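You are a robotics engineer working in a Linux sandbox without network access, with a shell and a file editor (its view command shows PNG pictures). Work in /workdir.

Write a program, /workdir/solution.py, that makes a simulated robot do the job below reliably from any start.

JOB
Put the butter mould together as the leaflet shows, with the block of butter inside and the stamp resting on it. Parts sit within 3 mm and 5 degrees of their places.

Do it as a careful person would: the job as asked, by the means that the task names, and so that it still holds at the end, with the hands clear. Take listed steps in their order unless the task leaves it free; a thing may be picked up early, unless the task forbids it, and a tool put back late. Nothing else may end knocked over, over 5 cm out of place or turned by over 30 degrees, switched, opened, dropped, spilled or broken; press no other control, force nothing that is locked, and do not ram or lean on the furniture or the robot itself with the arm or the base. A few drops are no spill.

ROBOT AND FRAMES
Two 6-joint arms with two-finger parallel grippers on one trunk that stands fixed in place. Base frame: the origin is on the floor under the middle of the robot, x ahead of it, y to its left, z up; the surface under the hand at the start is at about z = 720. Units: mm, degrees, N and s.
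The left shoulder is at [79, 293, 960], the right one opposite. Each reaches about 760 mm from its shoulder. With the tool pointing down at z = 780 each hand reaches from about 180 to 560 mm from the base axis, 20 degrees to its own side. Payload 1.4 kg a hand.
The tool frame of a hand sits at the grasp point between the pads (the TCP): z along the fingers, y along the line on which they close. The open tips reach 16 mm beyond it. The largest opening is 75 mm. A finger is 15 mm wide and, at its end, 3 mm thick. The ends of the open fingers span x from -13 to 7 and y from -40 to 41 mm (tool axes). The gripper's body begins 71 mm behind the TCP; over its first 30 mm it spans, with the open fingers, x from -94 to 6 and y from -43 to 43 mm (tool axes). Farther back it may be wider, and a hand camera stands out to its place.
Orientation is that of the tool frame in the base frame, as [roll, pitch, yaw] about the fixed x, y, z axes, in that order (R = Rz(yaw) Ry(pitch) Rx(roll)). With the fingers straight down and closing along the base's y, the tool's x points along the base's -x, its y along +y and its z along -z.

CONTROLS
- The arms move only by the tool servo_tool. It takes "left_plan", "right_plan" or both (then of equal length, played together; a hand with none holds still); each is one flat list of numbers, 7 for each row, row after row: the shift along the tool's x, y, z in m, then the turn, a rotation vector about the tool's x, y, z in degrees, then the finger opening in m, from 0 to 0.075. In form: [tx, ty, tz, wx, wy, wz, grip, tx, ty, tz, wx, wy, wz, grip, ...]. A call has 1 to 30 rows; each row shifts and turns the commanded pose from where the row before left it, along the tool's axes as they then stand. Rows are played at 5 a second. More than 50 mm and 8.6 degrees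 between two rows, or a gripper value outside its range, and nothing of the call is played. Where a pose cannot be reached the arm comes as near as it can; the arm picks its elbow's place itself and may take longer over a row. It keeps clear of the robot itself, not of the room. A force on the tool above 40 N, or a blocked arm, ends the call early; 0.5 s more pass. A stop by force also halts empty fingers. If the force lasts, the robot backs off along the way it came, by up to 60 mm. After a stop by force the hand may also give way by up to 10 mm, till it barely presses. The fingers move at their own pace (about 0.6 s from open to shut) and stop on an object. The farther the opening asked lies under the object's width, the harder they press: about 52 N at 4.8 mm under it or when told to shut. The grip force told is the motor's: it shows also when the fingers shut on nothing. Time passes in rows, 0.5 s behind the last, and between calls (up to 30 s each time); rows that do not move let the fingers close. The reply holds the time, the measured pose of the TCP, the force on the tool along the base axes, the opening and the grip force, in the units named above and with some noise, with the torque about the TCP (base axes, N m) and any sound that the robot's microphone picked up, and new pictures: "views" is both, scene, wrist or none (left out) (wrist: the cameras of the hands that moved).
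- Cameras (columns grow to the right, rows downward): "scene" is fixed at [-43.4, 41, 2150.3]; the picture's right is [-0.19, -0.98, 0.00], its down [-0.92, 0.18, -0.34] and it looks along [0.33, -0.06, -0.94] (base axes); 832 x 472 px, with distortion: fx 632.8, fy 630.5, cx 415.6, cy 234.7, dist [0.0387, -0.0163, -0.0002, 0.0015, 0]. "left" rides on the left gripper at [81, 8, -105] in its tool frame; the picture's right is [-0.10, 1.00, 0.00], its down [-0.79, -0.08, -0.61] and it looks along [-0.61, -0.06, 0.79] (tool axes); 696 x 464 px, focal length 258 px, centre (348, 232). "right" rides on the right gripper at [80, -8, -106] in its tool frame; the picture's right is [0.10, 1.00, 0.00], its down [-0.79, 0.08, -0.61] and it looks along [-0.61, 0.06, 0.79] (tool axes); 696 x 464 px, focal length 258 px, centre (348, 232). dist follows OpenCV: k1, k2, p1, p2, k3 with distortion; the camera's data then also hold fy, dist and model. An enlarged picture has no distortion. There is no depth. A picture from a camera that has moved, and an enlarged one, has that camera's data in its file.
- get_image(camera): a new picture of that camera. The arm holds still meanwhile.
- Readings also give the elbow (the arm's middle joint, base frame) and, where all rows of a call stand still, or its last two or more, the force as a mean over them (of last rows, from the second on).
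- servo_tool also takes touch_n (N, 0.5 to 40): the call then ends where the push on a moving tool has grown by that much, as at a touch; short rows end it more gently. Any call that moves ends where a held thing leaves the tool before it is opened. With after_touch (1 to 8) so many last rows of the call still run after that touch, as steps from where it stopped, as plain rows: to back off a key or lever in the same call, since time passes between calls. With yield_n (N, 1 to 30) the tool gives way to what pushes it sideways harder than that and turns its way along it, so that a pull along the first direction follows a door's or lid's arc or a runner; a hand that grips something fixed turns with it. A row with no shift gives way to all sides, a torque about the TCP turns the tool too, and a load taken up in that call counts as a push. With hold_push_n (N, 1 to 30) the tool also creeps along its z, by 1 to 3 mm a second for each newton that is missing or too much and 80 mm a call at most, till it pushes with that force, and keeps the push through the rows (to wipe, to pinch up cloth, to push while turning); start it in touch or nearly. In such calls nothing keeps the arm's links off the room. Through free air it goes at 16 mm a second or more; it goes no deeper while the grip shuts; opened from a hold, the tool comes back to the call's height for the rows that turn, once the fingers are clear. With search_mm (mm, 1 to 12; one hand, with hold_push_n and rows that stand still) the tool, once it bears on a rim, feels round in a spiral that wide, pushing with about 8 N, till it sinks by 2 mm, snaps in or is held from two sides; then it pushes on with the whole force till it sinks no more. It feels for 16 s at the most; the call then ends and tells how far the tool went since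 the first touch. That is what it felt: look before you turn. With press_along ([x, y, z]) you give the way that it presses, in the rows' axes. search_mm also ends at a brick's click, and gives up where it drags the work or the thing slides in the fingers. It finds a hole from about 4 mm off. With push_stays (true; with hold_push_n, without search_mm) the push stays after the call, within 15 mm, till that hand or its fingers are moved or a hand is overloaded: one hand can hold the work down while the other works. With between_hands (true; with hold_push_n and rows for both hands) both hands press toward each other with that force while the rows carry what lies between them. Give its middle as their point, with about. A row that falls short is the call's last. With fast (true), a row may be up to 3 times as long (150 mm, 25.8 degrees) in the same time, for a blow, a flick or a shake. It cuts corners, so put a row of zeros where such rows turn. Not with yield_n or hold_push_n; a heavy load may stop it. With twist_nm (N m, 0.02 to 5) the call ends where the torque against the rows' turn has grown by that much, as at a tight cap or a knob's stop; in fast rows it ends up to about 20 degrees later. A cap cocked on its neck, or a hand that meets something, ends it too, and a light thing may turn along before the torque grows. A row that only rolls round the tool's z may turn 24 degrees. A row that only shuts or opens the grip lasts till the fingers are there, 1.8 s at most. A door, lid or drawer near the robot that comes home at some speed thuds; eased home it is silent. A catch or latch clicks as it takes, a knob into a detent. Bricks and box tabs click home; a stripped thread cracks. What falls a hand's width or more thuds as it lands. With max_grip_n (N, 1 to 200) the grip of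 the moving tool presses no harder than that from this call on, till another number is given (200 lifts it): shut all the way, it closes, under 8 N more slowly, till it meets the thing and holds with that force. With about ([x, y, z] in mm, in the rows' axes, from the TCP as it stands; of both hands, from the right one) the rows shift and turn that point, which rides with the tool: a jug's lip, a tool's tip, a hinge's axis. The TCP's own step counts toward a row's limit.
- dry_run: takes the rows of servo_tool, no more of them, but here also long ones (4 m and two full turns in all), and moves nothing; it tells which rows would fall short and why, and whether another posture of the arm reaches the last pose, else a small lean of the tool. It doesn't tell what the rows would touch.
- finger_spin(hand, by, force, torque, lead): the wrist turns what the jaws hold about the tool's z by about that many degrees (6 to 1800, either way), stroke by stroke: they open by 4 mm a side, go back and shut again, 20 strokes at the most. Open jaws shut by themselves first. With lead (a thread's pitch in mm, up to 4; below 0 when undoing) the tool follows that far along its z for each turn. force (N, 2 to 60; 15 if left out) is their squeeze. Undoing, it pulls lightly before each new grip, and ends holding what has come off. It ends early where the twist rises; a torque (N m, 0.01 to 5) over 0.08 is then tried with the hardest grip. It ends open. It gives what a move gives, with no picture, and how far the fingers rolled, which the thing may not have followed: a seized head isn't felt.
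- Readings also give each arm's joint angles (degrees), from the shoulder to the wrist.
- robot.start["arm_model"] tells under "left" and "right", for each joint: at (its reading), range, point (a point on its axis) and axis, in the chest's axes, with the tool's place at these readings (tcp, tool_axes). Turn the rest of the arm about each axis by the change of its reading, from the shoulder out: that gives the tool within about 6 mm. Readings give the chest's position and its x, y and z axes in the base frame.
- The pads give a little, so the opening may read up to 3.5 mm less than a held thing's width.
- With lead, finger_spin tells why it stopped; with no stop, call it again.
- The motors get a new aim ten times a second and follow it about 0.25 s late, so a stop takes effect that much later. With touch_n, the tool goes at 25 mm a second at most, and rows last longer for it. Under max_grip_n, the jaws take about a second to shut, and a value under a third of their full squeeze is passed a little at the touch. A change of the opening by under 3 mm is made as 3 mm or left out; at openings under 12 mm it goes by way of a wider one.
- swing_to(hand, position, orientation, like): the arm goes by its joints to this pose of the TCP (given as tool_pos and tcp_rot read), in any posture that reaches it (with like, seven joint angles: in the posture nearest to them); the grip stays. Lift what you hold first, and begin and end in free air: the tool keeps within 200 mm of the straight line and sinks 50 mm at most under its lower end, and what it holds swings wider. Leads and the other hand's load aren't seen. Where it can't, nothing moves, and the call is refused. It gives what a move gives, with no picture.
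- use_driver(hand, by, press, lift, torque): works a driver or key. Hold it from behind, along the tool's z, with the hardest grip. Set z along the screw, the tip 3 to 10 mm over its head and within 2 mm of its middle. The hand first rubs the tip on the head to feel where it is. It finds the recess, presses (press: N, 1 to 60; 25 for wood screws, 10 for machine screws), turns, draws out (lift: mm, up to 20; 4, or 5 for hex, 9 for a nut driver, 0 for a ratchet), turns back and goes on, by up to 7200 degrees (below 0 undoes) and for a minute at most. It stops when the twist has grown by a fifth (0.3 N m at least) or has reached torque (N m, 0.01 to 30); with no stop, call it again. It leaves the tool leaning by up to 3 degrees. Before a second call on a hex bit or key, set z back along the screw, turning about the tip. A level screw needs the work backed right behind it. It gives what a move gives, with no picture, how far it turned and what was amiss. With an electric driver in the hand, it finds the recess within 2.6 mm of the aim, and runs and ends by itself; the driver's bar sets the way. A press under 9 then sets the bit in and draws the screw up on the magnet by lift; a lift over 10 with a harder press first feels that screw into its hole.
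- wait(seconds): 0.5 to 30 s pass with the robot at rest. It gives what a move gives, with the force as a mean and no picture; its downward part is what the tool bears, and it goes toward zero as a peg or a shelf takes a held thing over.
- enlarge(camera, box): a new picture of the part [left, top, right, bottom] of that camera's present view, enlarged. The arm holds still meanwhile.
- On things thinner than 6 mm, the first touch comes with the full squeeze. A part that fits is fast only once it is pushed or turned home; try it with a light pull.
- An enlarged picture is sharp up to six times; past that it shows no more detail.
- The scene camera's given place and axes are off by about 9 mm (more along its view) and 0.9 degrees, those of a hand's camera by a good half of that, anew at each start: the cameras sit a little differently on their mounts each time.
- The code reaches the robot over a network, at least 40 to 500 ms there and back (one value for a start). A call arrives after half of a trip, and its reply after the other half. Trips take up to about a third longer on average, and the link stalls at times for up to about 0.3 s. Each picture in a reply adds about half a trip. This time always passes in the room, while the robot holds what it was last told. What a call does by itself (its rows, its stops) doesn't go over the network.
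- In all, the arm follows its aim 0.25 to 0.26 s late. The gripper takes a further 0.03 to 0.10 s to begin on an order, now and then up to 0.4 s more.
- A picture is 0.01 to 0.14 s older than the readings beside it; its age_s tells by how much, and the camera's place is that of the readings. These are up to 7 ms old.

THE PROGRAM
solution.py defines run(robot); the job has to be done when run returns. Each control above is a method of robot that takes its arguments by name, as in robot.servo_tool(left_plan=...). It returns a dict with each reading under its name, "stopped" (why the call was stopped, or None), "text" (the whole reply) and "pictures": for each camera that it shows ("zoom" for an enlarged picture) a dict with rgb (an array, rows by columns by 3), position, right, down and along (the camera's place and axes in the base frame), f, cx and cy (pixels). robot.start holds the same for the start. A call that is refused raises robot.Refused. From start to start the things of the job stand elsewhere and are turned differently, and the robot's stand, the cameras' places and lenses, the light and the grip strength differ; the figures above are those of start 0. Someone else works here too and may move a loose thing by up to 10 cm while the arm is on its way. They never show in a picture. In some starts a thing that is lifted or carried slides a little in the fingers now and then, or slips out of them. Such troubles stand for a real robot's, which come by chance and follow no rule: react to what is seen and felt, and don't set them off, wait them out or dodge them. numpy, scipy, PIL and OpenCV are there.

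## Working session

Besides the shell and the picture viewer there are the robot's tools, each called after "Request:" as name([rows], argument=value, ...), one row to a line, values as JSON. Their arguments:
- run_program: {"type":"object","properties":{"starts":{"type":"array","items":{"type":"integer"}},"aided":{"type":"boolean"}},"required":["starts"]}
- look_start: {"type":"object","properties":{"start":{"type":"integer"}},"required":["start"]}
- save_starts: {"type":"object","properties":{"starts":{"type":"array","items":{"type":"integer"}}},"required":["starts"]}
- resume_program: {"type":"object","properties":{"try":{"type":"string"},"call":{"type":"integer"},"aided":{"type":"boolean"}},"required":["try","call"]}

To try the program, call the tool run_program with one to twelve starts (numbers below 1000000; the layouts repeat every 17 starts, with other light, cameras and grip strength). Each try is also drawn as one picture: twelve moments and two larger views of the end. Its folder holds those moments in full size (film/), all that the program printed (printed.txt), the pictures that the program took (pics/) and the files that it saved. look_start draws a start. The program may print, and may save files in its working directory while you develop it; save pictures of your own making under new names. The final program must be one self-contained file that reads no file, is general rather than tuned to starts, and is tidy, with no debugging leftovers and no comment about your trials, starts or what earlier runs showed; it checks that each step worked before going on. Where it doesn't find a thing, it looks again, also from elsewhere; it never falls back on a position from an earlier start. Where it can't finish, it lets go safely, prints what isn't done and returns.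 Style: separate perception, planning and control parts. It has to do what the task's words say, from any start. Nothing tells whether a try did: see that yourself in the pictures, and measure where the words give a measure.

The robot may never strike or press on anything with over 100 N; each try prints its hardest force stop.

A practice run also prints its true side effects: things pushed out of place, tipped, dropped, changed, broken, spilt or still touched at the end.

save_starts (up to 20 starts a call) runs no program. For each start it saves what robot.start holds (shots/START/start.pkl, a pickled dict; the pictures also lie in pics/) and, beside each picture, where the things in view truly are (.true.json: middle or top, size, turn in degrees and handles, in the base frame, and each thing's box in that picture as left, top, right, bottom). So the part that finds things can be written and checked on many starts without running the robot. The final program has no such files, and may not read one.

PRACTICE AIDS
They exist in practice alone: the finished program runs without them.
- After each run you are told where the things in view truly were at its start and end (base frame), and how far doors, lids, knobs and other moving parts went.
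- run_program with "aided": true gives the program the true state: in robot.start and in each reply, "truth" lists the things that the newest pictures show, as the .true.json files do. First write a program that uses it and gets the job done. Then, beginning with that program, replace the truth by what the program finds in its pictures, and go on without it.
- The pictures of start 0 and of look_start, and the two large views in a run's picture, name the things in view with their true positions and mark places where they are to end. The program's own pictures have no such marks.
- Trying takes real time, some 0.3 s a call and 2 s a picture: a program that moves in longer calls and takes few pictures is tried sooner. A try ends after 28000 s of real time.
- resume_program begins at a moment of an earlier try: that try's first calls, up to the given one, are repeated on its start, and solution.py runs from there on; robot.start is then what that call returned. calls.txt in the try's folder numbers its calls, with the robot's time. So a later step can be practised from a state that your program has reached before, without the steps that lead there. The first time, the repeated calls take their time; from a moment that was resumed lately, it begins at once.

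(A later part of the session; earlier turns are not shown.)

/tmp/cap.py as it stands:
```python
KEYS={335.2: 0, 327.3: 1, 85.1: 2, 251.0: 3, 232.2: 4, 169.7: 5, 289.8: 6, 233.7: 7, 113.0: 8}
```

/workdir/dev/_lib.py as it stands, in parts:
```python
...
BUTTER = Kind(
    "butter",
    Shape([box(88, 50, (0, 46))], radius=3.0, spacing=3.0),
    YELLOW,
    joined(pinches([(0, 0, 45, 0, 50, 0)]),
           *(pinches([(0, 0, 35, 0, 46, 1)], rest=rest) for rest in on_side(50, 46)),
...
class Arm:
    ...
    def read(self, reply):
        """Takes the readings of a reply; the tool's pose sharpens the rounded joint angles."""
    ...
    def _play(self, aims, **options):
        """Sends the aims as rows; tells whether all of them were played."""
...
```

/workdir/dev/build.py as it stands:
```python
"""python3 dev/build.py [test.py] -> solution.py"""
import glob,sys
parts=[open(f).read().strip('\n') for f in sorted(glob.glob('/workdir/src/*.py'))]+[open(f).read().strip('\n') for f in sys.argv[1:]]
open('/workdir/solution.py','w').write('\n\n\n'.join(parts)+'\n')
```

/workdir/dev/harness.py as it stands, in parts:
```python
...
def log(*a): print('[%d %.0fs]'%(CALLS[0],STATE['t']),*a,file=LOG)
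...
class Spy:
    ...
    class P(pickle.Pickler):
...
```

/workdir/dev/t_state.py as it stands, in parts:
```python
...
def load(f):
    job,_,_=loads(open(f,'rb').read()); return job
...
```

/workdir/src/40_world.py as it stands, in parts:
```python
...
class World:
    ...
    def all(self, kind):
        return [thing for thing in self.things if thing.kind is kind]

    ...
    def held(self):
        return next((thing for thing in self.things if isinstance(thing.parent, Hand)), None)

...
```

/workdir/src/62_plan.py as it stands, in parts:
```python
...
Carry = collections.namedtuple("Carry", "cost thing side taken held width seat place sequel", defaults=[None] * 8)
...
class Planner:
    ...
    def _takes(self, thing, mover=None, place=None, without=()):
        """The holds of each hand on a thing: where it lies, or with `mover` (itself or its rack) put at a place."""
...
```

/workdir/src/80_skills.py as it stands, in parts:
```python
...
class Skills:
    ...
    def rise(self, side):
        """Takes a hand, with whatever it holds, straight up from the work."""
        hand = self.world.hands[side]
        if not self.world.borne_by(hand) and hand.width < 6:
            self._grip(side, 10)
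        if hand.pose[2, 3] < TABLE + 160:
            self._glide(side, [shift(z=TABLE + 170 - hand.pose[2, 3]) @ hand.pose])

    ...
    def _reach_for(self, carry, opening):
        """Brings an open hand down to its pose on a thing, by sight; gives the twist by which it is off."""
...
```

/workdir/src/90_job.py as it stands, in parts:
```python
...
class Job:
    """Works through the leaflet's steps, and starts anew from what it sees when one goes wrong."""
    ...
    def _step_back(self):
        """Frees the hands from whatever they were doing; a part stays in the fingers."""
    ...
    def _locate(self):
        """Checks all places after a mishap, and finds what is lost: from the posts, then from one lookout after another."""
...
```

Request:
run_program(starts=[1,2,3,4,5,6,7,8,9], aided=true)

```text
start 1: the program ran to its end; ended at 68 s after 38 calls; force stops 0; side effects: none; picture: runs/045_start1/film.png
truly, at the start (base frame, mm): butter mould base middle [340.0, 32.0, 731.0], turned -87.0 degrees; grooved side board middle [612.0, 238.0, 763.0], turned -113.0 degrees; dark end board middle [392.0, 238.0, 758.0], turned -106.0 degrees; grooved side board middle [539.0, 269.0, 763.0], turned -113.0 degrees; dark end board middle [409.0, 296.0, 758.0], turned -106.0 degrees; mould hoop middle [683.0, -251.0, 728.0], turned -101.0 degrees; block of cold butter middle [550.0, -99.0, 753.0], turned 169.0 degrees; butter stamp middle [563.0, -417.0, 749.0], turned -105.0 degrees; short board rack middle [400.0, 267.0, 732.0], turned -16.0 degrees; long board rack middle [576.0, 254.0, 732.0], turned -113.0 degrees; butter slab middle [505.0, -96.0, 725.0], turned -104.0 degrees
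truly, at the end (base frame, mm): butter mould base middle [340.0, 32.0, 731.0], turned -87.0 degrees; grooved side board middle [612.0, 238.0, 763.0], turned -113.0 degrees; dark end board middle [392.0, 238.0, 758.0], turned -106.0 degrees; grooved side board middle [539.0, 269.0, 763.0], turned -113.0 degrees; dark end board middle [409.0, 296.0, 758.0], turned -106.0 degrees; mould hoop middle [683.0, -251.0, 728.0], turned -101.0 degrees; block of cold butter middle [545.0, -103.0, 753.0], turned 170.0 degrees; butter stamp middle [563.0, -417.0, 749.0], turned -105.0 degrees; butter slab middle [505.0, -96.0, 725.0], turned -104.0 degrees; short board rack middle [400.0, 267.0, 732.0], turned -16.0 degrees; butter mould leaflet middle [834.0, 95.0, 853.0], turned -84.0 degrees; long board rack middle [576.0, 254.0, 732.0], turned -113.0 degrees
mode 0 48.45@200>47.6/5.4 75@200>74.5/0.0 47.45@200>47.2/6.4!
lifted 47.2 6.9
down 47.6 6.9
75@200>74.9/0.1 48.45@200>48.8/3.5 75@200>74.5/0.0

start 2: the program ran to its end; ended at 51 s after 38 calls; force stops 0; side effects: bm butter broken; picture: runs/045_start2/film.png
truly, at the start (base frame, mm): butter mould base middle [629.0, -29.0, 731.0], turned -108.0 degrees; grooved side board middle [780.0, 175.0, 763.0], turned -167.0 degrees; dark end board middle [510.0, 117.0, 758.0], turned -97.0 degrees; grooved side board middle [762.0, 253.0, 763.0], turned -167.0 degrees; dark end board middle [517.0, 177.0, 758.0], turned -97.0 degrees; mould hoop middle [400.0, -368.0, 728.0], turned 131.0 degrees; block of cold butter middle [364.0, -94.0, 751.0], turned -41.0 degrees; butter stamp middle [207.0, -198.0, 749.0], turned -137.0 degrees; butter slab middle [328.0, -35.0, 725.0], turned -122.0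 degrees; short board rack middle [513.0, 147.0, 732.0], turned -7.0 degrees
truly, at the end (base frame, mm): butter mould base middle [629.0, -29.0, 731.0], turned -108.0 degrees; grooved side board middle [780.0, 175.0, 763.0], turned -167.0 degrees; dark end board middle [510.0, 117.0, 758.0], turned -97.0 degrees; grooved side board middle [762.0, 253.0, 763.0], turned -167.0 degrees; dark end board middle [517.0, 177.0, 758.0], turned -97.0 degrees; mould hoop middle [400.0, -368.0, 728.0], turned 131.0 degrees; block of cold butter middle [367.0, -98.0, 750.0], turned -41.0 degrees; butter stamp middle [207.0, -198.0, 749.0], turned -137.0 degrees; butter slab middle [328.0, -35.0, 725.0], turned -122.0 degrees; short board rack middle [513.0, 147.0, 732.0], turned -7.0 degrees
mode 1 48.45@200>48.4/2.5! 75@200>74.5/0.1 46.45@200>46.4/0.0!
lifted 46.4 0.0
down 46.4 0.2
75@200>74.5/0.0 48.45@200>48.8/0.4 75@200>74.5/0.0

start 3: the program ran to its end; ended at 51 s after 38 calls; force stops 0; side effects: bm butter broken; picture: runs/045_start3/film.png
truly, at the start (base frame, mm): butter mould base middle [487.0, 50.0, 731.0], turned 173.0 degrees; grooved side board middle [614.0, 312.0, 763.0], turned -104.0 degrees; dark end board middle [384.0, 261.0, 758.0], turned -100.0 degrees; grooved side board middle [537.0, 331.0, 763.0], turned -104.0 degrees; dark end board middle [395.0, 320.0, 758.0], turned -100.0 degrees; mould hoop middle [621.0, -243.0, 728.0], turned 79.0 degrees; block of cold butter middle [367.0, -486.0, 743.0], turned -145.0 degrees; butter stamp middle [561.0, -468.0, 749.0], turned 97.0 degrees; short board rack middle [390.0, 291.0, 732.0], turned -10.0 degrees; long board rack middle [575.0, 321.0, 732.0], turned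 -104.0 degrees; butter slab middle [376.0, -220.0, 725.0], turned -88.0 degrees
truly, at the end (base frame, mm): butter mould base middle [487.0, 50.0, 731.0], turned 173.0 degrees; grooved side board middle [614.0, 312.0, 763.0], turned -104.0 degrees; dark end board middle [384.0, 261.0, 758.0], turned -100.0 degrees; grooved side board middle [537.0, 331.0, 763.0], turned -104.0 degrees; dark end board middle [395.0, 320.0, 758.0], turned -100.0 degrees; mould hoop middle [621.0, -243.0, 728.0], turned 79.0 degrees; block of cold butter middle [362.0, -481.0, 743.0], turned -145.0 degrees; butter stamp middle [561.0, -468.0, 749.0], turned 97.0 degrees; short board rack middle [390.0, 291.0, 732.0], turned -10.0 degrees; butter slab middle [376.0, -220.0, 725.0], turned -88.0 degrees; long board rack middle [575.0, 321.0, 732.0], turned -104.0 degrees
mode 2 48.45@200>48.5/2.8! 75@200>74.5/0.1 0@200>27.6/40.1
lifted 22.0 45.1
down 22.0 45.0
75@200>75.0/0.0 48.45@200>48.0/0.0 75@200>75.0/0.0

start 4: the program ran to its end; ended at 64 s after 38 calls; force stops 0; side effects: none; picture: runs/045_start4/film.png
truly, at the start (base frame, mm): butter mould base middle [485.0, 19.0, 731.0], turned 172.0 degrees; grooved side board middle [608.0, 262.0, 763.0], turned -100.0 degrees; dark end board middle [397.0, 165.0, 758.0], turned -58.0 degrees; grooved side board middle [530.0, 276.0, 763.0], turned -100.0 degrees; dark end board middle [366.0, 216.0, 758.0], turned -58.0 degrees; mould hoop middle [553.0, -147.0, 728.0], turned -2.0 degrees; block of cold butter middle [488.0, -282.0, 743.0], turned 58.0 degrees; butter stamp middle [404.0, -434.0, 749.0], turned -43.0 degrees; butter slab middle [397.0, -194.0, 725.0], turned -89.0 degrees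; short board rack middle [382.0, 190.0, 732.0], turned 32.0 degrees; long board rack middle [569.0, 269.0, 732.0], turned -100.0 degrees
truly, at the end (base frame, mm): butter mould base middle [485.0, 19.0, 731.0], turned 172.0 degrees; grooved side board middle [608.0, 262.0, 763.0], turned -100.0 degrees; dark end board middle [397.0, 165.0, 758.0], turned -58.0 degrees; grooved side board middle [530.0, 276.0, 763.0], turned -100.0 degrees; dark end board middle [366.0, 216.0, 758.0], turned -58.0 degrees; mould hoop middle [553.0, -147.0, 728.0], turned -2.0 degrees; block of cold butter middle [484.0, -282.0, 743.0], turned 58.0 degrees; butter stamp middle [404.0, -434.0, 749.0], turned -43.0 degrees; butter slab middle [397.0, -194.0, 725.0], turned -89.0 degrees; short board rack middle [382.0, 190.0, 732.0], turned 32.0 degrees; long board rack middle [569.0, 269.0, 732.0], turned -100.0 degrees
mode 3 48.45@200>48.4/2.9! 75@200>74.5/0.1 0@4.5>48.4/3.8
lifted 48.4 3.5
down 48.4 3.6
75@200>74.9/0.1 48.45@200>48.8/3.1! 75@200>74.5/0.0

start 5: the program ran to its end; ended at 57 s after 37 calls; force stops 0; side effects: none; picture: runs/045_start5/film.png
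truly, at the start (base frame, mm): butter mould base middle [434.0, 125.0, 731.0], turned -170.0 degrees; grooved side board middle [540.0, 369.0, 763.0], turned -62.0 degrees; dark end board middle [358.0, 270.0, 758.0], turned -90.0 degrees; grooved side board middle [470.0, 331.0, 763.0], turned -62.0 degrees; dark end board middle [358.0, 330.0, 758.0], turned -90.0 degrees; mould hoop middle [562.0, -239.0, 728.0], turned 94.0 degrees; block of cold butter middle [492.0, -31.0, 743.0], turned -79.0 degrees; butter stamp middle [400.0, -344.0, 749.0], turned 103.0 degrees; short board rack middle [358.0, 300.0, 732.0], turned 0.0 degrees; butter slab middle [381.0, -191.0, 725.0], turned -85.0 degrees; long board rack middle [505.0, 350.0, 732.0], turned -62.0 degrees
truly, at the end (base frame, mm): butter mould base middle [434.0, 125.0, 731.0], turned -170.0 degrees; grooved side board middle [540.0, 369.0, 763.0], turned -62.0 degrees; dark end board middle [358.0, 270.0, 758.0], turned -90.0 degrees; grooved side board middle [470.0, 331.0, 763.0], turned -62.0 degrees; dark end board middle [358.0, 330.0, 758.0], turned -90.0 degrees; mould hoop middle [562.0, -239.0, 728.0], turned 94.0 degrees; block of cold butter middle [487.0, -34.0, 743.0], turned -79.0 degrees; butter stamp middle [400.0, -344.0, 749.0], turned 103.0 degrees; butter slab middle [381.0, -191.0, 725.0], turned -85.0 degrees; short board rack middle [358.0, 300.0, 732.0], turned 0.0 degrees; butter mould leaflet middle [758.0, 68.0, 853.0], turned -79.0 degrees; long board rack middle [505.0, 350.0, 732.0], turned -62.0 degrees
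mode 4 48.45@200>49.0/1.9 0@4.5>46.2/7.5
lifted 46.2 7.9
down 46.2 8.2
75@200>75.0/0.1 48.45@200>48.4/2.2 75@200>75.0/0.1

start 6: the program ran to its end; ended at 70 s after 43 calls; force stops 0; side effects: none; picture: runs/045_start6/film.png
truly, at the start (base frame, mm): butter mould base middle [443.0, 58.0, 731.0], turned 149.0 degrees; grooved side board middle [688.0, 313.0, 763.0], turned -77.0 degrees; dark end board middle [322.0, 254.0, 758.0], turned -93.0 degrees; grooved side board middle [610.0, 295.0, 763.0], turned -77.0 degrees; dark end board middle [325.0, 314.0, 758.0], turned -93.0 degrees; mould hoop middle [344.0, -379.0, 728.0], turned -69.0 degrees; block of cold butter middle [590.0, -128.0, 743.0], turned 140.0 degrees; butter stamp middle [550.0, -258.0, 749.0], turned 62.0 degrees; short board rack middle [323.0, 284.0, 732.0], turned -3.0 degrees; butter slab middle [349.0, -198.0, 725.0], turned -93.0 degrees; long board rack middle [649.0, 304.0, 732.0], turned -77.0 degrees
truly, at the end (base frame, mm): butter mould base middle [443.0, 58.0, 731.0], turned 149.0 degrees; grooved side board middle [688.0, 313.0, 763.0], turned -77.0 degrees; dark end board middle [322.0, 254.0, 758.0], turned -93.0 degrees; grooved side board middle [610.0, 295.0, 763.0], turned -77.0 degrees; dark end board middle [325.0, 314.0, 758.0], turned -93.0 degrees; mould hoop middle [344.0, -379.0, 728.0], turned -69.0 degrees; block of cold butter middle [588.0, -128.0, 743.0], turned 140.0 degrees; butter stamp middle [550.0, -258.0, 749.0], turned 62.0 degrees; butter mould leaflet middle [780.0, -77.0, 853.0], turned -91.0 degrees; short board rack middle [323.0, 284.0, 732.0], turned -3.0 degrees; butter slab middle [349.0, -198.0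, 725.0], turned -93.0 degrees; long board rack middle [649.0, 304.0, 732.0], turned -77.0 degrees
mode 5 48.45@200>48.5/2.7 45@4.5>48.5/2.5
lifted 48.5 2.7
down 48.5 3.0
75@200>74.5/0.1 48.45@200>47.6/4.9 75@200>74.8/0.0

start 7: the program ran to its end; ended at 85 s after 56 calls; force stops 0; side effects: none; picture: runs/045_start7/film.png
truly, at the start (base frame, mm): butter mould base middle [468.0, 63.0, 731.0], turned -171.0 degrees; grooved side board middle [651.0, 295.0, 763.0], turned -89.0 degrees; dark end board middle [477.0, 329.0, 758.0], turned -79.0 degrees; grooved side board middle [571.0, 294.0, 763.0], turned -89.0 degrees; dark end board middle [466.0, 388.0, 758.0], turned -79.0 degrees; mould hoop middle [585.0, -289.0, 728.0], turned 155.0 degrees; block of cold butter middle [531.0, -152.0, 743.0], turned -11.0 degrees; butter stamp middle [366.0, -318.0, 749.0], turned -63.0 degrees; short board rack middle [471.0, 358.0, 732.0], turned 11.0 degrees; long board rack middle [611.0, 294.0, 732.0], turned -89.0 degrees; butter slab middle [381.0, -160.0, 725.0], turned -89.0 degrees
truly, at the end (base frame, mm): butter mould base middle [468.0, 63.0, 731.0], turned -171.0 degrees; grooved side board middle [651.0, 295.0, 763.0], turned -89.0 degrees; dark end board middle [477.0, 329.0, 758.0], turned -79.0 degrees; grooved side board middle [571.0, 294.0, 763.0], turned -89.0 degrees; dark end board middle [466.0, 388.0, 758.0], turned -79.0 degrees; mould hoop middle [585.0, -289.0, 728.0], turned 155.0 degrees; block of cold butter middle [526.0, -153.0, 743.0], turned -11.0 degrees; butter stamp middle [366.0, -318.0, 749.0], turned -63.0 degrees; butter slab middle [381.0, -160.0, 725.0], turned -89.0 degrees; short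 board rack middle [471.0, 358.0, 732.0], turned 11.0 degrees; butter mould leaflet middle [825.0, -20.0, 853.0], turned -83.0 degrees; long board rack middle [611.0, 294.0, 732.0], turned -89.0 degrees
mode 6 48.45@200>47.9/4.4 75@200>74.9/0.0 48.45@200>47.9/5.4 75@200>74.9/0.1 48.45@200>47.5/5.9 75@200>74.9/0.2 48.45@200>48.6/2.7! 75@200>74.5/0.0 48.45@200>47.9/5.6 75@200>74.9/0.1 48.45@200>47.5/5.9 75@200>74.9/0.1 48.45@200>48.6/2.5! 75@200>74.5/0.1 48.45@200>47.9/4.6! 75@200>74.9/0.0 48.45@200>47.5/6.0 75@200>74.9/0.0 48.45@200>48.6/2.8 75@200>74.5/0.1 48.45@200>47.5/6.0
lifted 47.5 6.4
down 47.5 5.9
75@200>74.9/0.1 48.45@200>48.6/3.3! 75@200>74.5/0.0

start 8: the program ran to its end; ended at 53 s after 38 calls; force stops 0; side effects: none; picture: runs/045_start8/film.png
truly, at the start (base frame, mm): butter mould base middle [520.0, -124.0, 731.0], turned -4.0 degrees; grooved side board middle [676.0, 82.0, 763.0], turned -95.0 degrees; dark end board middle [442.0, 158.0, 758.0], turned -121.0 degrees; grooved side board middle [596.0, 89.0, 763.0], turned -95.0 degrees; dark end board middle [473.0, 210.0, 758.0], turned -121.0 degrees; mould hoop middle [586.0, -418.0, 728.0], turned 45.0 degrees; block of cold butter middle [340.0, -141.0, 743.0], turned -116.0 degrees; butter stamp middle [350.0, -525.0, 749.0], turned -88.0 degrees; butter slab middle [378.0, -327.0, 725.0], turned -94.0 degrees; short board rack middle [458.0, 184.0, 732.0], turned -31.0 degrees
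truly, at the end (base frame, mm): butter mould base middle [520.0, -124.0, 731.0], turned -4.0 degrees; grooved side board middle [676.0, 82.0, 763.0], turned -95.0 degrees; dark end board middle [442.0, 158.0, 758.0], turned -121.0 degrees; grooved side board middle [596.0, 89.0, 763.0], turned -95.0 degrees; dark end board middle [473.0, 210.0, 758.0], turned -121.0 degrees; mould hoop middle [586.0, -418.0, 728.0], turned 45.0 degrees; block of cold butter middle [338.0, -141.0, 743.0], turned -116.0 degrees; butter stamp middle [350.0, -525.0, 749.0], turned -88.0 degrees; butter slab middle [378.0, -327.0, 725.0], turned -94.0 degrees; short board rack middle [458.0, 184.0, 732.0], turned -31.0 degrees; long board rack middle [636.0, 86.0, 732.0], turned -95.0 degrees
mode 7 48.45@200>48.5/2.9 75@200>74.5/0.1 0@15>46.1/11.8
lifted 46.1 11.6
down 46.1 11.2
75@200>75.0/0.0 48.45@200>48.4/2.5 75@200>75.0/0.0

start 9: the program ran to its end; ended at 66 s after 37 calls; force stops 0; side effects: none; picture: runs/045_start9/film.png
truly, at the start (base frame, mm): butter mould base middle [534.0, -118.0, 731.0], turned -110.0 degrees; grooved side board middle [551.0, 132.0, 763.0], turned -101.0 degrees; dark end board middle [332.0, 141.0, 758.0], turned -76.0 degrees; grooved side board middle [472.0, 147.0, 763.0], turned -101.0 degrees; dark end board middle [318.0, 199.0, 758.0], turned -76.0 degrees; mould hoop middle [548.0, -475.0, 728.0], turned 31.0 degrees; block of cold butter middle [298.0, -286.0, 749.0], turned -85.0 degrees; butter stamp middle [364.0, -500.0, 749.0], turned 52.0 degrees; butter slab middle [368.0, -358.0, 725.0], turned -94.0 degrees; short board rack middle [325.0, 170.0, 732.0], turned 14.0 degrees; long board rack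 middle [511.0, 140.0, 732.0], turned -101.0 degrees; butter mould leaflet middle [786.0, -114.0, 853.0], turned -82.0 degrees
truly, at the end (base frame, mm): butter mould base middle [534.0, -118.0, 731.0], turned -110.0 degrees; grooved side board middle [551.0, 132.0, 763.0], turned -101.0 degrees; dark end board middle [332.0, 141.0, 758.0], turned -76.0 degrees; grooved side board middle [472.0, 147.0, 763.0], turned -101.0 degrees; dark end board middle [318.0, 199.0, 758.0], turned -76.0 degrees; mould hoop middle [548.0, -475.0, 728.0], turned 31.0 degrees; block of cold butter middle [294.0, -283.0, 748.0], turned -85.0 degrees; butter stamp middle [364.0, -500.0, 749.0], turned 52.0 degrees; butter slab middle [368.0, -358.0, 725.0], turned -94.0 degrees; short board rack middle [325.0, 170.0, 732.0], turned 14.0 degrees; long board rack middle [511.0, 140.0, 732.0], turned -101.0 degrees
mode 8 51@200>51.1/0.1 0@4>48.6/2.6
lifted 47.5 5.5
down 48.2 5.9
75@200>74.9/0.0 48.45@200>48.6/3.3! 75@200>74.5/0.0
```

```bash
cd /workdir; grep -c "left the tool" runs/039_*/log.txt runs/044_*/log.txt | tr '\n' ' '; for r in 024_start0 025_start4 026_start0 028_start0 029_start0 031_start0; do echo; echo "== $r"; sed -n '/def rows(op/,/raise Stop/p' runs/$r/solution.py | cut -c1-200; done; for f in runs/024_start10 runs/024_start11; do grep "op 4\|op 0" $f/printed.txt | tr '\n' ' ' | sed 's/ dt [0-9.]*//g; s/n1//g' | cut -c1-700; echo; done; for f in runs/025_* runs/026_start{10,11,5} runs/029_start{10,11,4,5} runs/028_start{10,11,5}; do echo $f; head -c 330 $f/printed.txt | tr '\n' ' '; echo; done
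```

```text
runs/039_start103/log.txt:1 runs/039_start104/log.txt:0 runs/039_start105/log.txt:0 runs/039_start106/log.txt:0 runs/039_start107/log.txt:0 runs/039_start108/log.txt:0 runs/039_start109/log.txt:0 runs/039_start110/log.txt:2 runs/039_start111/log.txt:0 runs/039_start113/log.txt:0 runs/039_start114/log.txt:1 runs/039_start115/log.txt:1 runs/044_start120/log.txt:2 runs/044_start121/log.txt:7 runs/044_start122/log.txt:1 runs/044_start123/log.txt:1 runs/044_start124/log.txt:2 runs/044_start125/log.txt:0 runs/044_start126/log.txt:4 runs/044_start127/log.txt:2 runs/044_start128/log.txt:0 runs/044_start129/log.txt:1 runs/044_start130/log.txt:1 runs/044_start131/log.txt:3 
== 024_start0
    def rows(op,n=1,**k):
        t=arm.reply['time_s']; arm.opening=op; arm._play([arm.aim]*n,**k)
        print(' op %.1f n%d %s -> w %.1f f %.1f dt %.1f'%(op,n,k.get('max_grip_n',''),arm.width,arm.reply[side+'_grasp_force'],arm.reply['time_s']-t))
    g=Skills._grip
    def grip(s,side,opening,force=200.):
        if opening>0: return g(s,side,opening,force)
        rows(58); rows(54)
        for op in (51,50,49.5,49,48.5,49,49.5,50):
            rows(op,max_grip_n=6); rows(op); rows(55)
        print('shut')
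        for f in (2,3,5):
            rows(0,max_grip_n=f); rows(0); rows(0,max_grip_n=f); rows(54,max_grip_n=200)
        raise Stop()

== 025_start4
    def rows(op,f=None,n=1):
        arm.opening=op; arm._play([arm.aim]*n,**({'max_grip_n':f} if f else {}))
        return '%.1f/%.1f'%(arm.width,arm.reply[side+'_grasp_force'])
    g=Skills._grip
    def grip(s,side,opening,force=200.):
        if opening>0: return g(s,side,opening,force)
        for st,f in ((56,2),(56,3),(75,2),(75,3)):
            o=[]
            for _ in range(3): rows(st,200); o.append(rows(0,f)+' '+rows(0))
            print(st,f,' | '.join(o))
        rows(56,200); print('raise',[rows(0,f) for f in (2,3,3.5,4,4.5,5)])
        rows(75,200); print('old',[rows(0,5,3) for _ in range(3)])
        raise Stop()

== 026_start0
    def rows(op,f=None,n=1):
        arm.opening=op; arm._play([arm.aim]*n,**({'max_grip_n':f} if f else {}))
        return '%.1f/%.1f'%(arm.width,arm.reply[side+'_grasp_force'])
    g=Skills._grip
    def grip(s,side,opening,force=200.):
        if opening>0: return g(s,side,opening,force)
        print([rows(op,200) for op in (68,62,57,53)])
        print([(rows(53),'%.1f>'%op+rows(op))[1] for op in (49.2,48.8,48.4,48.0,47.6,48.0,48.4,48.8,48.4,48.4)])
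        print([(rows(75),'%.1f>'%op+rows(op))[1] for op in (48.4,48.4)])
        S._glide(side,[shift(z=30)@w.hands[side].pose],6); print('lifted',rows(48.4))
        S._glide(side,[shift(x=60,z=60)@w.hands[side].pose,w.hands[side].pose],30); print('moved',rows(48.4))
        raise Stop()

== 028_start0
    def rows(op,f=None,n=1):
        arm.opening=op; arm._play([arm.aim]*n,**({'max_grip_n':f} if f else {}))
        return '%.1f/%.1f'%(arm.width,arm.reply[side+'_grasp_force'])
    g=Skills._grip
    def grip(s,side,opening,force=200.):
        if opening>0: return rows(opening)
        print(*[rows(57)[:4]+'>%.1f:'%op+rows(op) for op in (49,49,49,49,48,48,48,48,48,48,48,48,48,48)])
        print(*[rows(75)[:4]+'>%.1f:'%op+rows(op) for op in (48,48,48,48,48,48)])
        raise Stop()

== 029_start0
    def rows(op,f=None,n=1):
        arm.opening=op; arm._play([arm.aim]*n,**({'max_grip_n':f} if f else {}))
        return '%.1f/%.1f'%(arm.width,arm.reply[side+'_grasp_force'])
    g=Skills._grip
    def grip(s,side,opening,force=200.):
        if opening>0: return rows(opening,200)
        home=w.hands[side].pose; o=[]
        for k in range(16):
            if k: rows((75,70,62)[k%3])
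            if k%2: S._glide(side,[home@shift(y=(4,-4)[k//2%2])],6)
            w0=arm.width; op=w0-round(w0-47.6)+0.25
            o.append('%.1f>%.2f:'%(w0,op)+rows(op,200,3))
        print(*o)
        raise Stop()

== 031_start0
    def rows(op,f=None,n=1):
        arm.opening=op; arm._play([arm.aim]*n,**({'max_grip_n':f} if f else {}))
        return '%.1f/%.1f'%(arm.width,arm.reply[side+'_grasp_force'])
    g=Skills._grip
    def grip(s,side,opening,force=200.):
        if opening>0: return rows(opening,200)
        for tgt,d in ((48.8,0.3),(48.8,0),(48.8,-0.3),(47.8,0.4),(47.8,0.25),(47.8,-0.3)):
            o=[]
            for top in (75,75,58,58,54,54):
                rows(top); w0=arm.width; op=w0-round(w0-tgt)+d; a2=max(op,48.7)
                arm.read(arm.robot.servo_tool(**{side+'_plan':[0,0,-3e-4,0,0,0,op/1e3,0,0,3e-4,0,0,0,a2/1e3]+[0,0,0,0,0,0,a2/1e3]*2})); arm.opening=a2
                o.append('%.1f>%.2f:%.1f/%.1f'%(w0,op,arm.width,arm.reply[side+'_grasp_force']))
            print(tgt,d,*o)
        raise Stop()
 op 49.5  6 -> w 49.4 f 1.0  op 49.5   -> w 49.4 f 0.8  op 49.0  6 -> w 48.8 f 2.5  op 49.0   -> w 48.8 f 2.6  op 48.5  6 -> w 48.3 f 2.9  op 48.5   -> w 48.3 f 3.5  op 49.0  6 -> w 47.7 f 5.3  op 49.0   -> w 47.7 f 5.6  op 49.5  6 -> w 49.0 f 1.6  op 49.5   -> w 49.0 f 1.7  op 0.0  2 -> w 48.5 f 3.6  op 0.0   -> w 48.5 f 2.7  op 0.0  2 -> w 48.5 f 3.1  op 0.0  3 -> w 47.7 f 5.5  op 0.0   -> w 47.7 f 5.4  op 0.0  3 -> w 47.7 f 4.8  op 0.0  5 -> w 48.3 f 3.8  op 0.0   -> w 48.3 f 3.2  op 0.0  5 -> w 48.3 f 3.5 

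 op 49.5  6 -> w 50.9 f 0.1  op 49.5   -> w 50.9 f 0.2  op 49.0  6 -> w 49.0 f 1.4  op 49.0   -> w 49.0 f 0.9  op 48.5  6 -> w 48.6 f 1.9  op 48.5   -> w 48.6 f 3.0  op 49.0  6 -> w 48.3 f 3.5  op 49.0   -> w 48.3 f 3.6  op 49.5  6 -> w 49.8 f 0.5  op 49.5   -> w 49.8 f 0.9  op 0.0  2 -> w 49.4 f 1.4  op 0.0   -> w 48.6 f 2.1  op 0.0  2 -> w 48.6 f 2.3  op 0.0  3 -> w 48.3 f 3.1  op 0.0   -> w 48.3 f 2.5  op 0.0  3 -> w 48.3 f 3.2  op 0.0  5 -> w 47.1 f 7.0  op 0.0   -> w 47.1 f 6.8  op 0.0  5 -> w 47.1 f 7.5 

runs/025_start10
56 2 49.3/1.1 49.3/1.7 | 46.2/21.6 46.7/6.0 | 46.4/8.6 44.2/6.8 56 3 45.0/3.9 45.0/4.2 | 44.8/5.3 44.8/5.1 | 44.6/5.6 44.6/4.9 75 2 44.6/5.2 44.6/4.7 | 45.3/3.4 45.3/3.7 | 45.4/2.8 45.4/2.3 75 3 45.4/2.6 45.4/3.6 | 45.4/2.9 45.4/2.9 | 45.4/2.8 45.4/2.9 raise ['45.3/3.4', '45.1/3.6', '45.1/3.7', '45.1/3.5', '45.1/3.4', '45.1/2.7'
runs/025_start11
56 2 49.0/1.5 49.0/1.2 | 46.7/8.9 44.8/7.1 | 45.2/5.2 45.2/5.0 56 3 45.2/5.5 45.2/5.3 | 45.2/4.4 45.2/5.0 | 45.2/4.7 45.2/4.8 75 2 45.6/3.4 45.6/3.9 | 47.1/1.9 47.1/1.3 | 45.6/3.4 45.6/3.6 75 3 45.2/4.7 45.2/3.9 | 46.0/3.4 46.0/3.2 | 45.6/3.7 45.6/4.0 raise ['46.7/1.0', '42.9/0.6', '42.2/7.3', '42.2/7.8', '42.2/7.3', '42.2/8.0']
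runs/025_start4
56 2 49.1/1.3 49.1/1.9 | 47.2/8.6 44.5/15.9 | 46.4/4.0 46.0/4.2 56 3 45.6/6.6 45.6/5.8 | 47.2/2.2 47.2/2.6 | 46.4/3.4 46.4/4.1 75 2 47.2/1.9 47.2/2.5 | 46.0/4.7 46.0/5.0 | 47.2/1.4 47.2/1.9 75 3 46.0/4.5 46.0/4.3 | 46.0/4.6 46.0/5.1 | 46.0/4.7 46.0/4.6 raise ['47.2/1.7', '44.1/3.6', '45.2/6.1', '45.2/6.9', '45.2/6.7', '45.2/7.7'
runs/025_start5
56 2 47.7/4.2 47.7/4.3 | 49.0/1.4 49.0/1.8 | 46.8/8.9 45.0/6.4 56 3 46.8/2.4 46.8/2.4 | 44.0/20.8 45.0/7.0 | 45.3/6.0 45.0/5.4 75 2 45.6/3.8 45.6/4.5 | 46.8/1.9 44.0/13.1 | 45.6/4.3 45.6/4.7 75 3 45.6/4.8 45.6/3.9 | 45.0/6.1 45.0/6.4 | 45.3/5.6 45.3/5.5 raise ['46.5/2.3', '46.5/1.5', '43.4/18.9', '44.6/6.6', '44.6/6.4', '44.6/6.
runs/026_start10
['68.0/0.0', '62.1/0.1', '57.0/0.1', '53.0/0.0'] ['49.2>49.3/0.9', '48.8>47.7/5.2', '48.4>47.2/6.8', '48.0>47.0/7.6', '47.6>47.0/7.8', '48.0>48.5/2.8', '48.4>47.2/7.3', '48.8>47.7/5.6', '48.4>47.2/6.4', '48.4>48.6/3.0'] ['48.4>47.7/5.4', '48.4>47.4/6.3'] lifted 47.4/6.3 moved 47.4/6.4 
runs/026_start11
['68.0/0.1', '61.9/0.1', '57.0/0.0', '52.8/0.1'] ['49.2>49.0/1.4', '48.8>47.5/5.0', '48.4>47.5/6.0', '48.0>48.3/3.9', '47.6>47.9/4.9', '48.0>48.6/3.5', '48.4>47.1/6.7', '48.8>48.6/2.2', '48.4>47.5/6.0', '48.4>48.3/0.0'] ['48.4>47.9/0.0', '48.4>47.9/0.0'] lifted 47.9/0.0 moved 47.9/0.0 
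runs/026_start5
['67.9/0.0', '62.0/0.1', '57.0/0.1', '53.0/0.0'] ['49.2>49.3/1.2', '48.8>47.7/5.9', '48.4>47.7/5.8', '48.0>48.0/3.6', '47.6>48.0/4.2', '48.0>48.4/2.9', '48.4>48.7/2.1', '48.8>49.0/2.0', '48.4>48.7/3.0', '48.4>47.4/6.7'] ['48.4>48.4/2.7', '48.4>48.4/3.1'] lifted 48.4/2.7 moved 48.4/2.2 
runs/029_start10
75.0>48.25:48.5/2.9 69.4>47.65:48.2/4.2 62.1>48.35:48.6/2.7 74.6>47.85:48.2/3.7 70.2>47.45:47.8/4.0 61.9>48.15:48.5/3.2 75.0>48.25:48.5/2.8 69.4>47.65:48.2/3.4 62.1>48.35:48.6/2.7 74.6>47.85:48.2/4.2 70.2>47.45:47.8/4.3 61.9>48.15:48.3/3.0 75.0>48.25:48.5/2.9 69.4>47.65:48.2/4.2 62.1>48.35:48.5/2.5 74.6>47.85:48.2/3.9 
runs/029_start11
74.9>48.15:48.6/2.6 70.7>47.95:48.3/4.2 61.9>48.15:48.6/3.4 74.5>47.75:48.3/4.0 70.3>47.55:47.9/5.0 61.9>48.15:48.6/2.1 74.9>48.15:48.6/2.7 70.7>47.95:48.3/3.8 62.3>47.55:47.9/4.8 74.9>48.15:48.6/2.8 70.7>47.95:48.3/3.8 61.9>48.15:48.6/3.3 74.5>47.75:48.3/3.7 70.3>47.55:47.9/4.0 61.9>48.15:48.6/2.5 74.9>48.15:48.6/3.8 
runs/029_start4
74.9>48.15:48.4/2.5 69.4>47.65:48.4/3.7 62.0>48.25:48.8/2.3 74.5>47.75:48.4/3.6 70.2>47.45:48.0/4.3 62.0>48.25:48.4/2.6 74.9>48.15:48.4/2.9 69.4>47.65:48.4/4.3 62.0>48.25:48.8/3.2 74.9>48.15:48.4/3.0 70.2>47.45:48.0/3.9 62.0>48.25:48.4/2.9 74.5>47.75:48.4/3.2 70.2>47.45:48.0/4.3 62.0>48.25:48.4/3.0 74.9>48.15:48.4/2.9 
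runs/029_start5
75.0>48.25:48.4/2.3 70.4>47.65:48.0/3.4 62.0>48.25:48.7/2.7 74.7>47.95:48.4/3.9 70.4>47.65:48.0/4.7 62.0>48.25:48.7/3.3 74.7>47.95:48.0/3.6 70.1>48.35:48.7/2.4 61.7>47.95:48.4/3.7 75.0>48.25:48.4/3.3 70.4>47.65:48.0/3.3 62.0>48.25:48.7/3.2 74.7>47.95:48.4/4.4 70.4>47.65:48.0/3.8 62.0>48.25:48.4/2.8 75.0>48.25:48.7/3.6 
runs/028_start10
57.0>49.0:49.3/1.9 57.3>49.0:47.7/6.1 56.6>49.0:49.0/2.1 57.0>49.0:49.3/1.5 57.3>48.0:47.0/6.8 57.1>48.0:48.6/2.3 56.6>48.0:48.2/3.3 57.3>48.0:47.0/7.4 57.1>48.0:48.6/2.5 56.6>48.0:48.2/4.3 57.3>48.0:47.0/7.4 57.1>48.0:48.6/3.0 56.6>48.0:48.2/3.6 57.3>48.0:46.6/10.8 75.0>48.0:48.5/2.8 75.0>48.0:48.5/2.9 74.6>48.0:48.2/3.9 75.0>4
runs/028_start11
57.0>49.0:49.0/1.2 57.4>49.0:49.0/0.1 57.0>49.0:49.0/0.0 57.0>49.0:49.0/0.1 57.0>48.0:48.3/0.1 57.0>48.0:48.3/0.1 57.0>48.0:48.3/0.1 57.0>48.0:48.3/0.1 57.0>48.0:48.3/0.1 57.0>48.0:48.3/0.0 57.0>48.0:48.3/0.1 57.0>48.0:48.3/0.1 57.0>48.0:48.3/0.0 57.0>48.0:48.3/0.0 74.9>48.0:47.9/0.1 74.9>48.0:47.9/0.2 74.9>48.0:47.9/0.0 74.9>48
runs/028_start5
57.0>49.0:49.3/2.4 57.4>49.0:47.7/4.7 56.7>49.0:49.0/1.5 57.0>49.0:49.3/1.6 57.4>48.0:47.1/7.0 57.4>48.0:47.1/7.8 57.0>48.0:48.7/2.5 56.7>48.0:48.0/3.3 57.4>48.0:47.1/7.3 57.0>48.0:48.7/3.2 56.7>48.0:48.0/3.7 57.4>48.0:47.1/8.3 57.4>48.0:46.5/10.7 56.4>48.0:48.0/3.9 75.0>48.0:48.4/3.3 74.4>48.0:48.0/3.6 75.0>48.0:48.4/2.9 74.4>4
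```

```bash
cd /workdir; for d in runs/039_* runs/044_*; do grep -H -A2 "STOP.*left the tool" $d/log.txt | grep -v "look\|^--" | sed 's/runs.//; s/.log.txt//; s/; the commanded.*//; s/servo_tool stopped in//' | cut -c1-120; done
```

```text
039_start103:[280 523s] STOP  row 6 (right hand): the held thing left the tool
039_start103-[280 523s] MISHAP the stamp left the fingers in travel
039_start103-[280 523s]  > rise
039_start110:[324 727s] STOP  row 3 (right hand): the held thing left the tool
039_start110-[326 730s]  taken, width 48.6 N 2.9 in hand [ 1.9 -0.   1.4  0.  -0.6  0.1]
039_start110:[382 831s] STOP  row 5 (right hand): the held thing left the tool
039_start110-[382 831s] MISHAP the stamp left the fingers in travel
039_start110-[382 831s]  > rise
039_start114:[280 487s] STOP  row 3 (right hand): the held thing left the tool
039_start114-[282 490s]  taken, width 48.5 N 2.7 in hand [-0.  -0.1 -0.1 -0.1  0.3  0.1]
039_start115:[492 987s] STOP  row 4 (right hand): the held thing left the tool
039_start115-[492 987s] MISHAP the stamp left the fingers in travel
039_start115-[492 987s]  > rise
044_start120:[114 200s] STOP  row 5 (left hand): the held thing left the tool
044_start120-[114 200s] MISHAP the side board left the fingers in travel
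044_start120-[114 200s]  > rise
044_start120:[347 621s] STOP  row 3 (right hand): the held thing left the tool
044_start120-[349 623s]  taken, width 48.4 N 3.0 in hand [-1.4 -0.1  1.  -0.1  0.2  0.1]
044_start121:[189 434s] STOP  row 6 (left hand): the held thing left the tool
044_start121-[189 434s] MISHAP the side board left the fingers in travel
044_start121-[189 434s]  > rise
044_start121:[328 760s] STOP  row 9 (right hand): the held thing left the tool
044_start121-[328 760s] SOUND [('heard', 'thud')]
044_start121-[328 760s] MISHAP the end board left the fingers in travel
044_start121:[594 1360s] STOP  row 3 (right hand): the held thing left the tool
044_start121-[596 1362s]  taken, width 47.6 N 5.1 in hand [ 1.3  0.1  0.6  0.1  0.7 -0. ]
044_start121:[634 1442s] STOP  row 3 (left hand): the held thing left the tool
044_start121-[636 1444s]  taken, width 44.4 N 2.9 in hand [-0.8 -0.6  0.1 -0.  -0.1 -0.3]
044_start121:[659 1494s] STOP  row 3 (right hand): the held thing left the tool
044_start121:[686 1547s] STOP  row 3 (right hand): the held thing left the tool
044_start121-[688 1550s]  taken, width 48.6 N 2.7 in hand [ 0.2  0.1 -0.   0.1  0.1  0.1]
044_start121:[753 1676s] STOP  row 5 (right hand): the held thing left the tool
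044_start121-[753 1676s] MISHAP the stamp left the fingers in travel
044_start121-[753 1676s]  > rise
044_start122:[438 847s] STOP  row 9 (right hand): the held thing left the tool
044_start122-[438 847s] MISHAP the stamp left the fingers in take
044_start122-[438 847s]  > rise
044_start123:[372 700s] STOP  row 3 (right hand): the held thing left the tool
044_start123-[374 702s]  taken, width 48.5 N 2.5 in hand [ 1.2  0.   1.1  0.  -0.6 -0.2]
044_start124:[405 734s] STOP  row 3 (left hand): the held thing left the tool
044_start124-[407 737s]  taken, width 48.5 N 3.2 in hand [-2.7  0.  -2.4  0.   1.1  0.1]
044_start124:[428 770s] STOP  row 3 (left hand): the held thing left the tool
044_start124-[430 773s]  taken, width 48.5 N 3.2 in hand [ 1.   0.  -0.8  0.  -0.2  0.2]
044_start126:[359 711s] STOP  row 3 (right hand): the held thing left the tool
044_start126:[360 714s] STOP  row 6 (right hand): the held thing left the tool
044_start126-[360 714s] MISHAP the right arm was stopped: stopped in row 6 (right hand): the held thing left the tool
044_start126-[360 714s]  > rise
044_start126:[381 749s] STOP  row 3 (right hand): the held thing left the tool
044_start126-[383 752s]  taken, width 48.6 N 2.2 in hand [ 2.9  0.1  0.2  0.  -1.   0.1]
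044_start127:[388 773s] STOP  row 3 (right hand): the held thing left the tool
044_start127-[390 775s]  taken, width 48.6 N 2.6 in hand [-1.1 -0.  -0.2 -0.   0.6 -0. ]
044_start127:[572 1079s] STOP  row 1 (left hand): the held thing left the tool
044_start127-[573 1080s]  taken, width 28.2 N 14.5 in hand [-1.4  0.1  1.1  0.   0.5 -0. ]
044_start127-[573 1080s]  > deliver
044_start129:[283 478s] STOP  row 3 (right hand): the held thing left the tool
044_start129-[285 480s]  taken, width 48.6 N 2.2 in hand [ 3.2  0.4 -1.6  0.3 -1.1  0.3]
044_start130:[450 877s] STOP  row 3 (right hand): the held thing left the tool
044_start130-[452 879s]  taken, width 48.4 N 2.8 in hand [ 0.9  0.1  0.7  0.1 -0.1 -0.1]
044_start131:[306 582s] STOP  row 7 (left hand): the held thing left the tool
044_start131-[306 582s] MISHAP the end board left the fingers in deliver
044_start131-[306 582s]  > rise
044_start131:[331 638s] STOP  row 8 (right hand): the held thing left the tool
044_start131-[331 638s] MISHAP the end board left the fingers in travel
044_start131-[331 638s]  > rise
044_start131:[519 938s] STOP  row 3 (right hand): the held thing left the tool
044_start131-[521 940s]  taken, width 48.6 N 2.4 in hand [-0.1  0.   1.   0.  -0.2  0. ]
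```

```bash
cd /workdir; cat > /tmp/m3.py <<'EOF'
import pickle,sys,glob,re,numpy as np
np.set_printoptions(precision=2,suppress=True,linewidth=220,sign=' ',floatmode='fixed')
rows=[]
for d in sorted(glob.glob('runs/039_*')+glob.glob('runs/044_*')):
    M=pickle.load(open(d+'/moves.pkl','rb')); T=open(d+'/log.txt').read()
    m=re.search(r'\[(\d+) .*taken, width (4[4-9]\.\d) N (\S+)',T)
    c=int(m[1]); stop=bool(re.search(r'\[%d \d+s\] STOP'%(c-2),T))
    ms=[x for x in M if x.get('call',0)>=c-1]; side=ms[0]['side']; ms=[x for x in ms if x['side']==side]
    pre=[x for x in M if x.get('call',0)<c-1 and x['side']==side][-1]
    if any(not x['done'] for x in ms[:6]) or 'TEST DROP' in T[m.end():m.end()+200]: continue
    rows.append((stop,d[5:],pre['aim']-pre['q'],ms[0]['droop'][:6],ms[5]['droop'][:6]-ms[0]['droop'][:6]))
for r in sorted(rows,key=lambda r:r[0]): print(int(r[0]),r[1],'lead',r[2],'droop',r[3],'change',r[4])
EOF
python3 /tmp/m3.py
```

```text
0 039_start103 lead [-0.45  1.63 -1.57 -0.69 -0.60 -0.78] droop [-0.19 -0.27 -0.59  0.23 -0.04 -0.15] change [ 0.09 -0.31 -0.36 -0.17 -0.23 -0.08]
0 039_start104 lead [-0.67  0.58  0.63 -1.08  0.84 -1.27] droop [-0.25 -0.59 -0.42  0.64  0.02 -0.20] change [ 0.04  0.03 -1.18 -1.21 -1.23  0.12]
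0 039_start105 lead [ 0.30  1.25  0.14  0.00  0.86  0.24] droop [ 0.03 -0.32 -1.07  1.01 -0.18 -0.41] change [-0.11 -1.00  0.69 -2.20  1.22  0.52]
0 039_start106 lead [ 0.55  0.87  0.88 -0.53 -0.35  0.97] droop [ 0.26 -0.56  0.11  0.32  0.26  0.10] change [-0.12 -0.05 -1.22  0.04  0.06 -0.02]
0 039_start107 lead [ 0.29  1.35 -0.59 -0.86  0.52  0.65] droop [ 0.21 -0.13 -0.91  0.50 -0.20  0.13] change [-0.02 -0.56 -0.07 -0.18  0.36  0.19]
0 039_start108 lead [-0.58  1.56 -1.10 -0.94 -0.70 -0.74] droop [-0.13 -0.55  0.04 -0.37  0.03 -0.04] change [-0.05 -0.53 -0.42  0.21  0.89  0.06]
0 039_start109 lead [-0.58  1.71  0.35 -0.63 -0.57 -0.69] droop [-0.19 -0.37  0.10 -0.25  0.05  0.19] change [ 0.00 -0.22 -0.41 -0.35  0.11 -0.09]
0 039_start111 lead [ 0.25  0.64  0.33 -0.28  0.40  0.24] droop [-0.13 -0.23 -0.17  0.03 -0.38 -0.33] change [ 0.08 -0.76 -0.26  0.50  0.54 -0.01]
0 039_start113 lead [ 0.23  1.21  0.53 -0.80  0.83  0.51] droop [ 0.04 -0.29 -0.34  0.19  0.27  0.18] change [-0.03 -0.15 -0.86  0.60  0.13 -0.19]
0 039_start115 lead [ 0.07  1.11  0.40 -0.39  0.65  0.32] droop [-0.20 -0.35 -0.12 -0.14 -0.10 -0.17] change [-0.15 -0.48 -0.28  0.18  0.00 -0.02]
0 044_start122 lead [ 0.17  1.33  0.54 -0.79  0.82  0.79] droop [-0.13 -0.55 -0.14  0.19  0.08  0.12] change [-0.16 -0.52 -0.19 -1.78  0.76 -0.13]
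0 044_start128 lead [ 0.28  0.78  0.63 -1.06  0.69  0.55] droop [ 0.11 -0.08 -0.44  0.02  0.02  0.11] change [-0.14 -0.15 -0.04  0.40  0.33 -0.26]
1 039_start110 lead [ 0.78  1.49  0.43 -0.60  0.93  1.22] droop [ 0.27 -0.12 -0.30 -0.10 -0.03  0.25] change [-0.02 -0.78 -0.38  0.04 -0.26 -0.03]
1 039_start114 lead [ 0.25  1.32  0.67 -0.85 -0.42 -0.84] droop [-0.04 -0.05 -0.19  0.02  0.06  0.02] change [ 0.01 -0.78 -0.46  0.28  0.40  0.03]
1 044_start120 lead [-0.17  0.00 -0.07 -0.31  0.06 -1.22] droop [ 0.45 -1.87 -0.89  0.25  1.15 -0.36] change [ 0.21 -0.25  0.40 -0.87  0.74  0.02]
1 044_start126 lead [-0.51  1.28  0.61 -1.21  0.57 -0.38] droop [-0.07 -0.27  0.01 -0.26 -0.03 -0.02] change [-0.14 -0.32 -0.54 -0.28  0.94 -0.25]
1 044_start127 lead [ 0.27  0.87  0.78 -0.35  0.53  0.20] droop [-0.20 -0.60  0.01  0.17 -0.46 -0.29] change [-0.10  0.03 -0.72  0.08 -0.40  0.20]
1 044_start129 lead [-0.48  1.30  0.47 -0.96 -0.74 -0.81] droop [-0.04 -0.25 -0.05 -0.32 -0.03 -0.21] change [ 0.23 -1.08  0.31 -0.18  0.25  0.03]
1 044_start130 lead [-0.06  0.99  0.62 -0.30 -0.43  0.66] droop [ 0.11  0.00 -0.42  0.17  0.21  0.03] change [ 0.05 -0.43 -0.48  0.23  0.00 -0.05]
```

```bash
cd /workdir; cat > dev/t_grip3.py <<'EOF'
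class Stop(BaseException): pass
def run(robot):
    job=Job(Spy(robot)); job._step_back(); job._locate(); w,P,S=job.world,job.planner,job.skills
    key=round(float(robot.start['pictures']['scene']['position'][0]),1); mode=KEYS[key]
    b=w.all(BUTTER)[0]
    for _ in range(3):
        takes=P._takes(b)
        side=min(takes,key=lambda s:takes[s].cost.min()); h=takes[side]; i=h.cost.argmin()
        c=Carry(0,b,side,h.taken[i],h.held[i],h.width[i]); arm=S.arms[side]
        try: S._reach_for(c,75); break
        except Mishap as e: job._step_back(); job._locate()
    out=[]
    def rows(op,f=200,n=3,note=True):
        t=arm.reply['time_s']; w0=arm.width; arm.opening=op; arm._play([arm.aim]*n,max_grip_n=f)
        if note: out.append('%.1f>%.2f@%g:%.1f/%.1f%s(%.1f)'%(w0,op,f,arm.width,arm.squeeze,'!' if arm.reply['stopped'] else '',arm.reply['time_s']-t))
    def rel(aim,d=0.3): return arm.width-round(arm.width-aim)+d
    F=[]
    for k in range(TRIALS):
        MODES[mode](rows,rel,arm); F.append(arm.squeeze); bad=arm.squeeze<0.5*2.3*(49.6-arm.width)-0.4; rows(75,200,1,False); out.append('\n')
        if bad: break
    open('trials.txt','w').write(' '.join(out))
    print('mode',mode,'trials',k+1,'BROKEN' if bad else 'ok','F',np.percentile(F,[0,10,50,90,100]),'stops',sum('!' in o for o in out)); S.rise(side)
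EOF
cat > dev/keys.py <<'EOF'
import pickle,sys
K={round(float(pickle.load(open('/workdir/shots/%s/start.pkl'%a.split(':')[0],'rb'))['pictures']['scene']['position'][0]),1):a.split(':')[1] for a in sys.argv[1:]}
print('KEYS=%r'%K)
EOF
python3 dev/keys.py 0:A 1:B 2:C 3:D 4:E 5:F 6:A 7:B 8:C 9:D 10:E 11:F > /tmp/cap.py; cat >> /tmp/cap.py <<'EOF'
TRIALS=50
MODES=dict(A=lambda r,rel,a:r(48.45),B=lambda r,rel,a:r(rel(47.6),200,1),C=lambda r,rel,a:r(47.3,10,6),D=lambda r,rel,a:r(0,10,6),E=lambda r,rel,a:r(0,6,6),
  F=lambda r,rel,a:[r(rel(x,0.2),200,1) for x in (57,54,51,47.6)])
EOF
python3 dev/build.py dev/harness.py dev/t_grip3.py /tmp/cap.py
```

```text
(no output)
```

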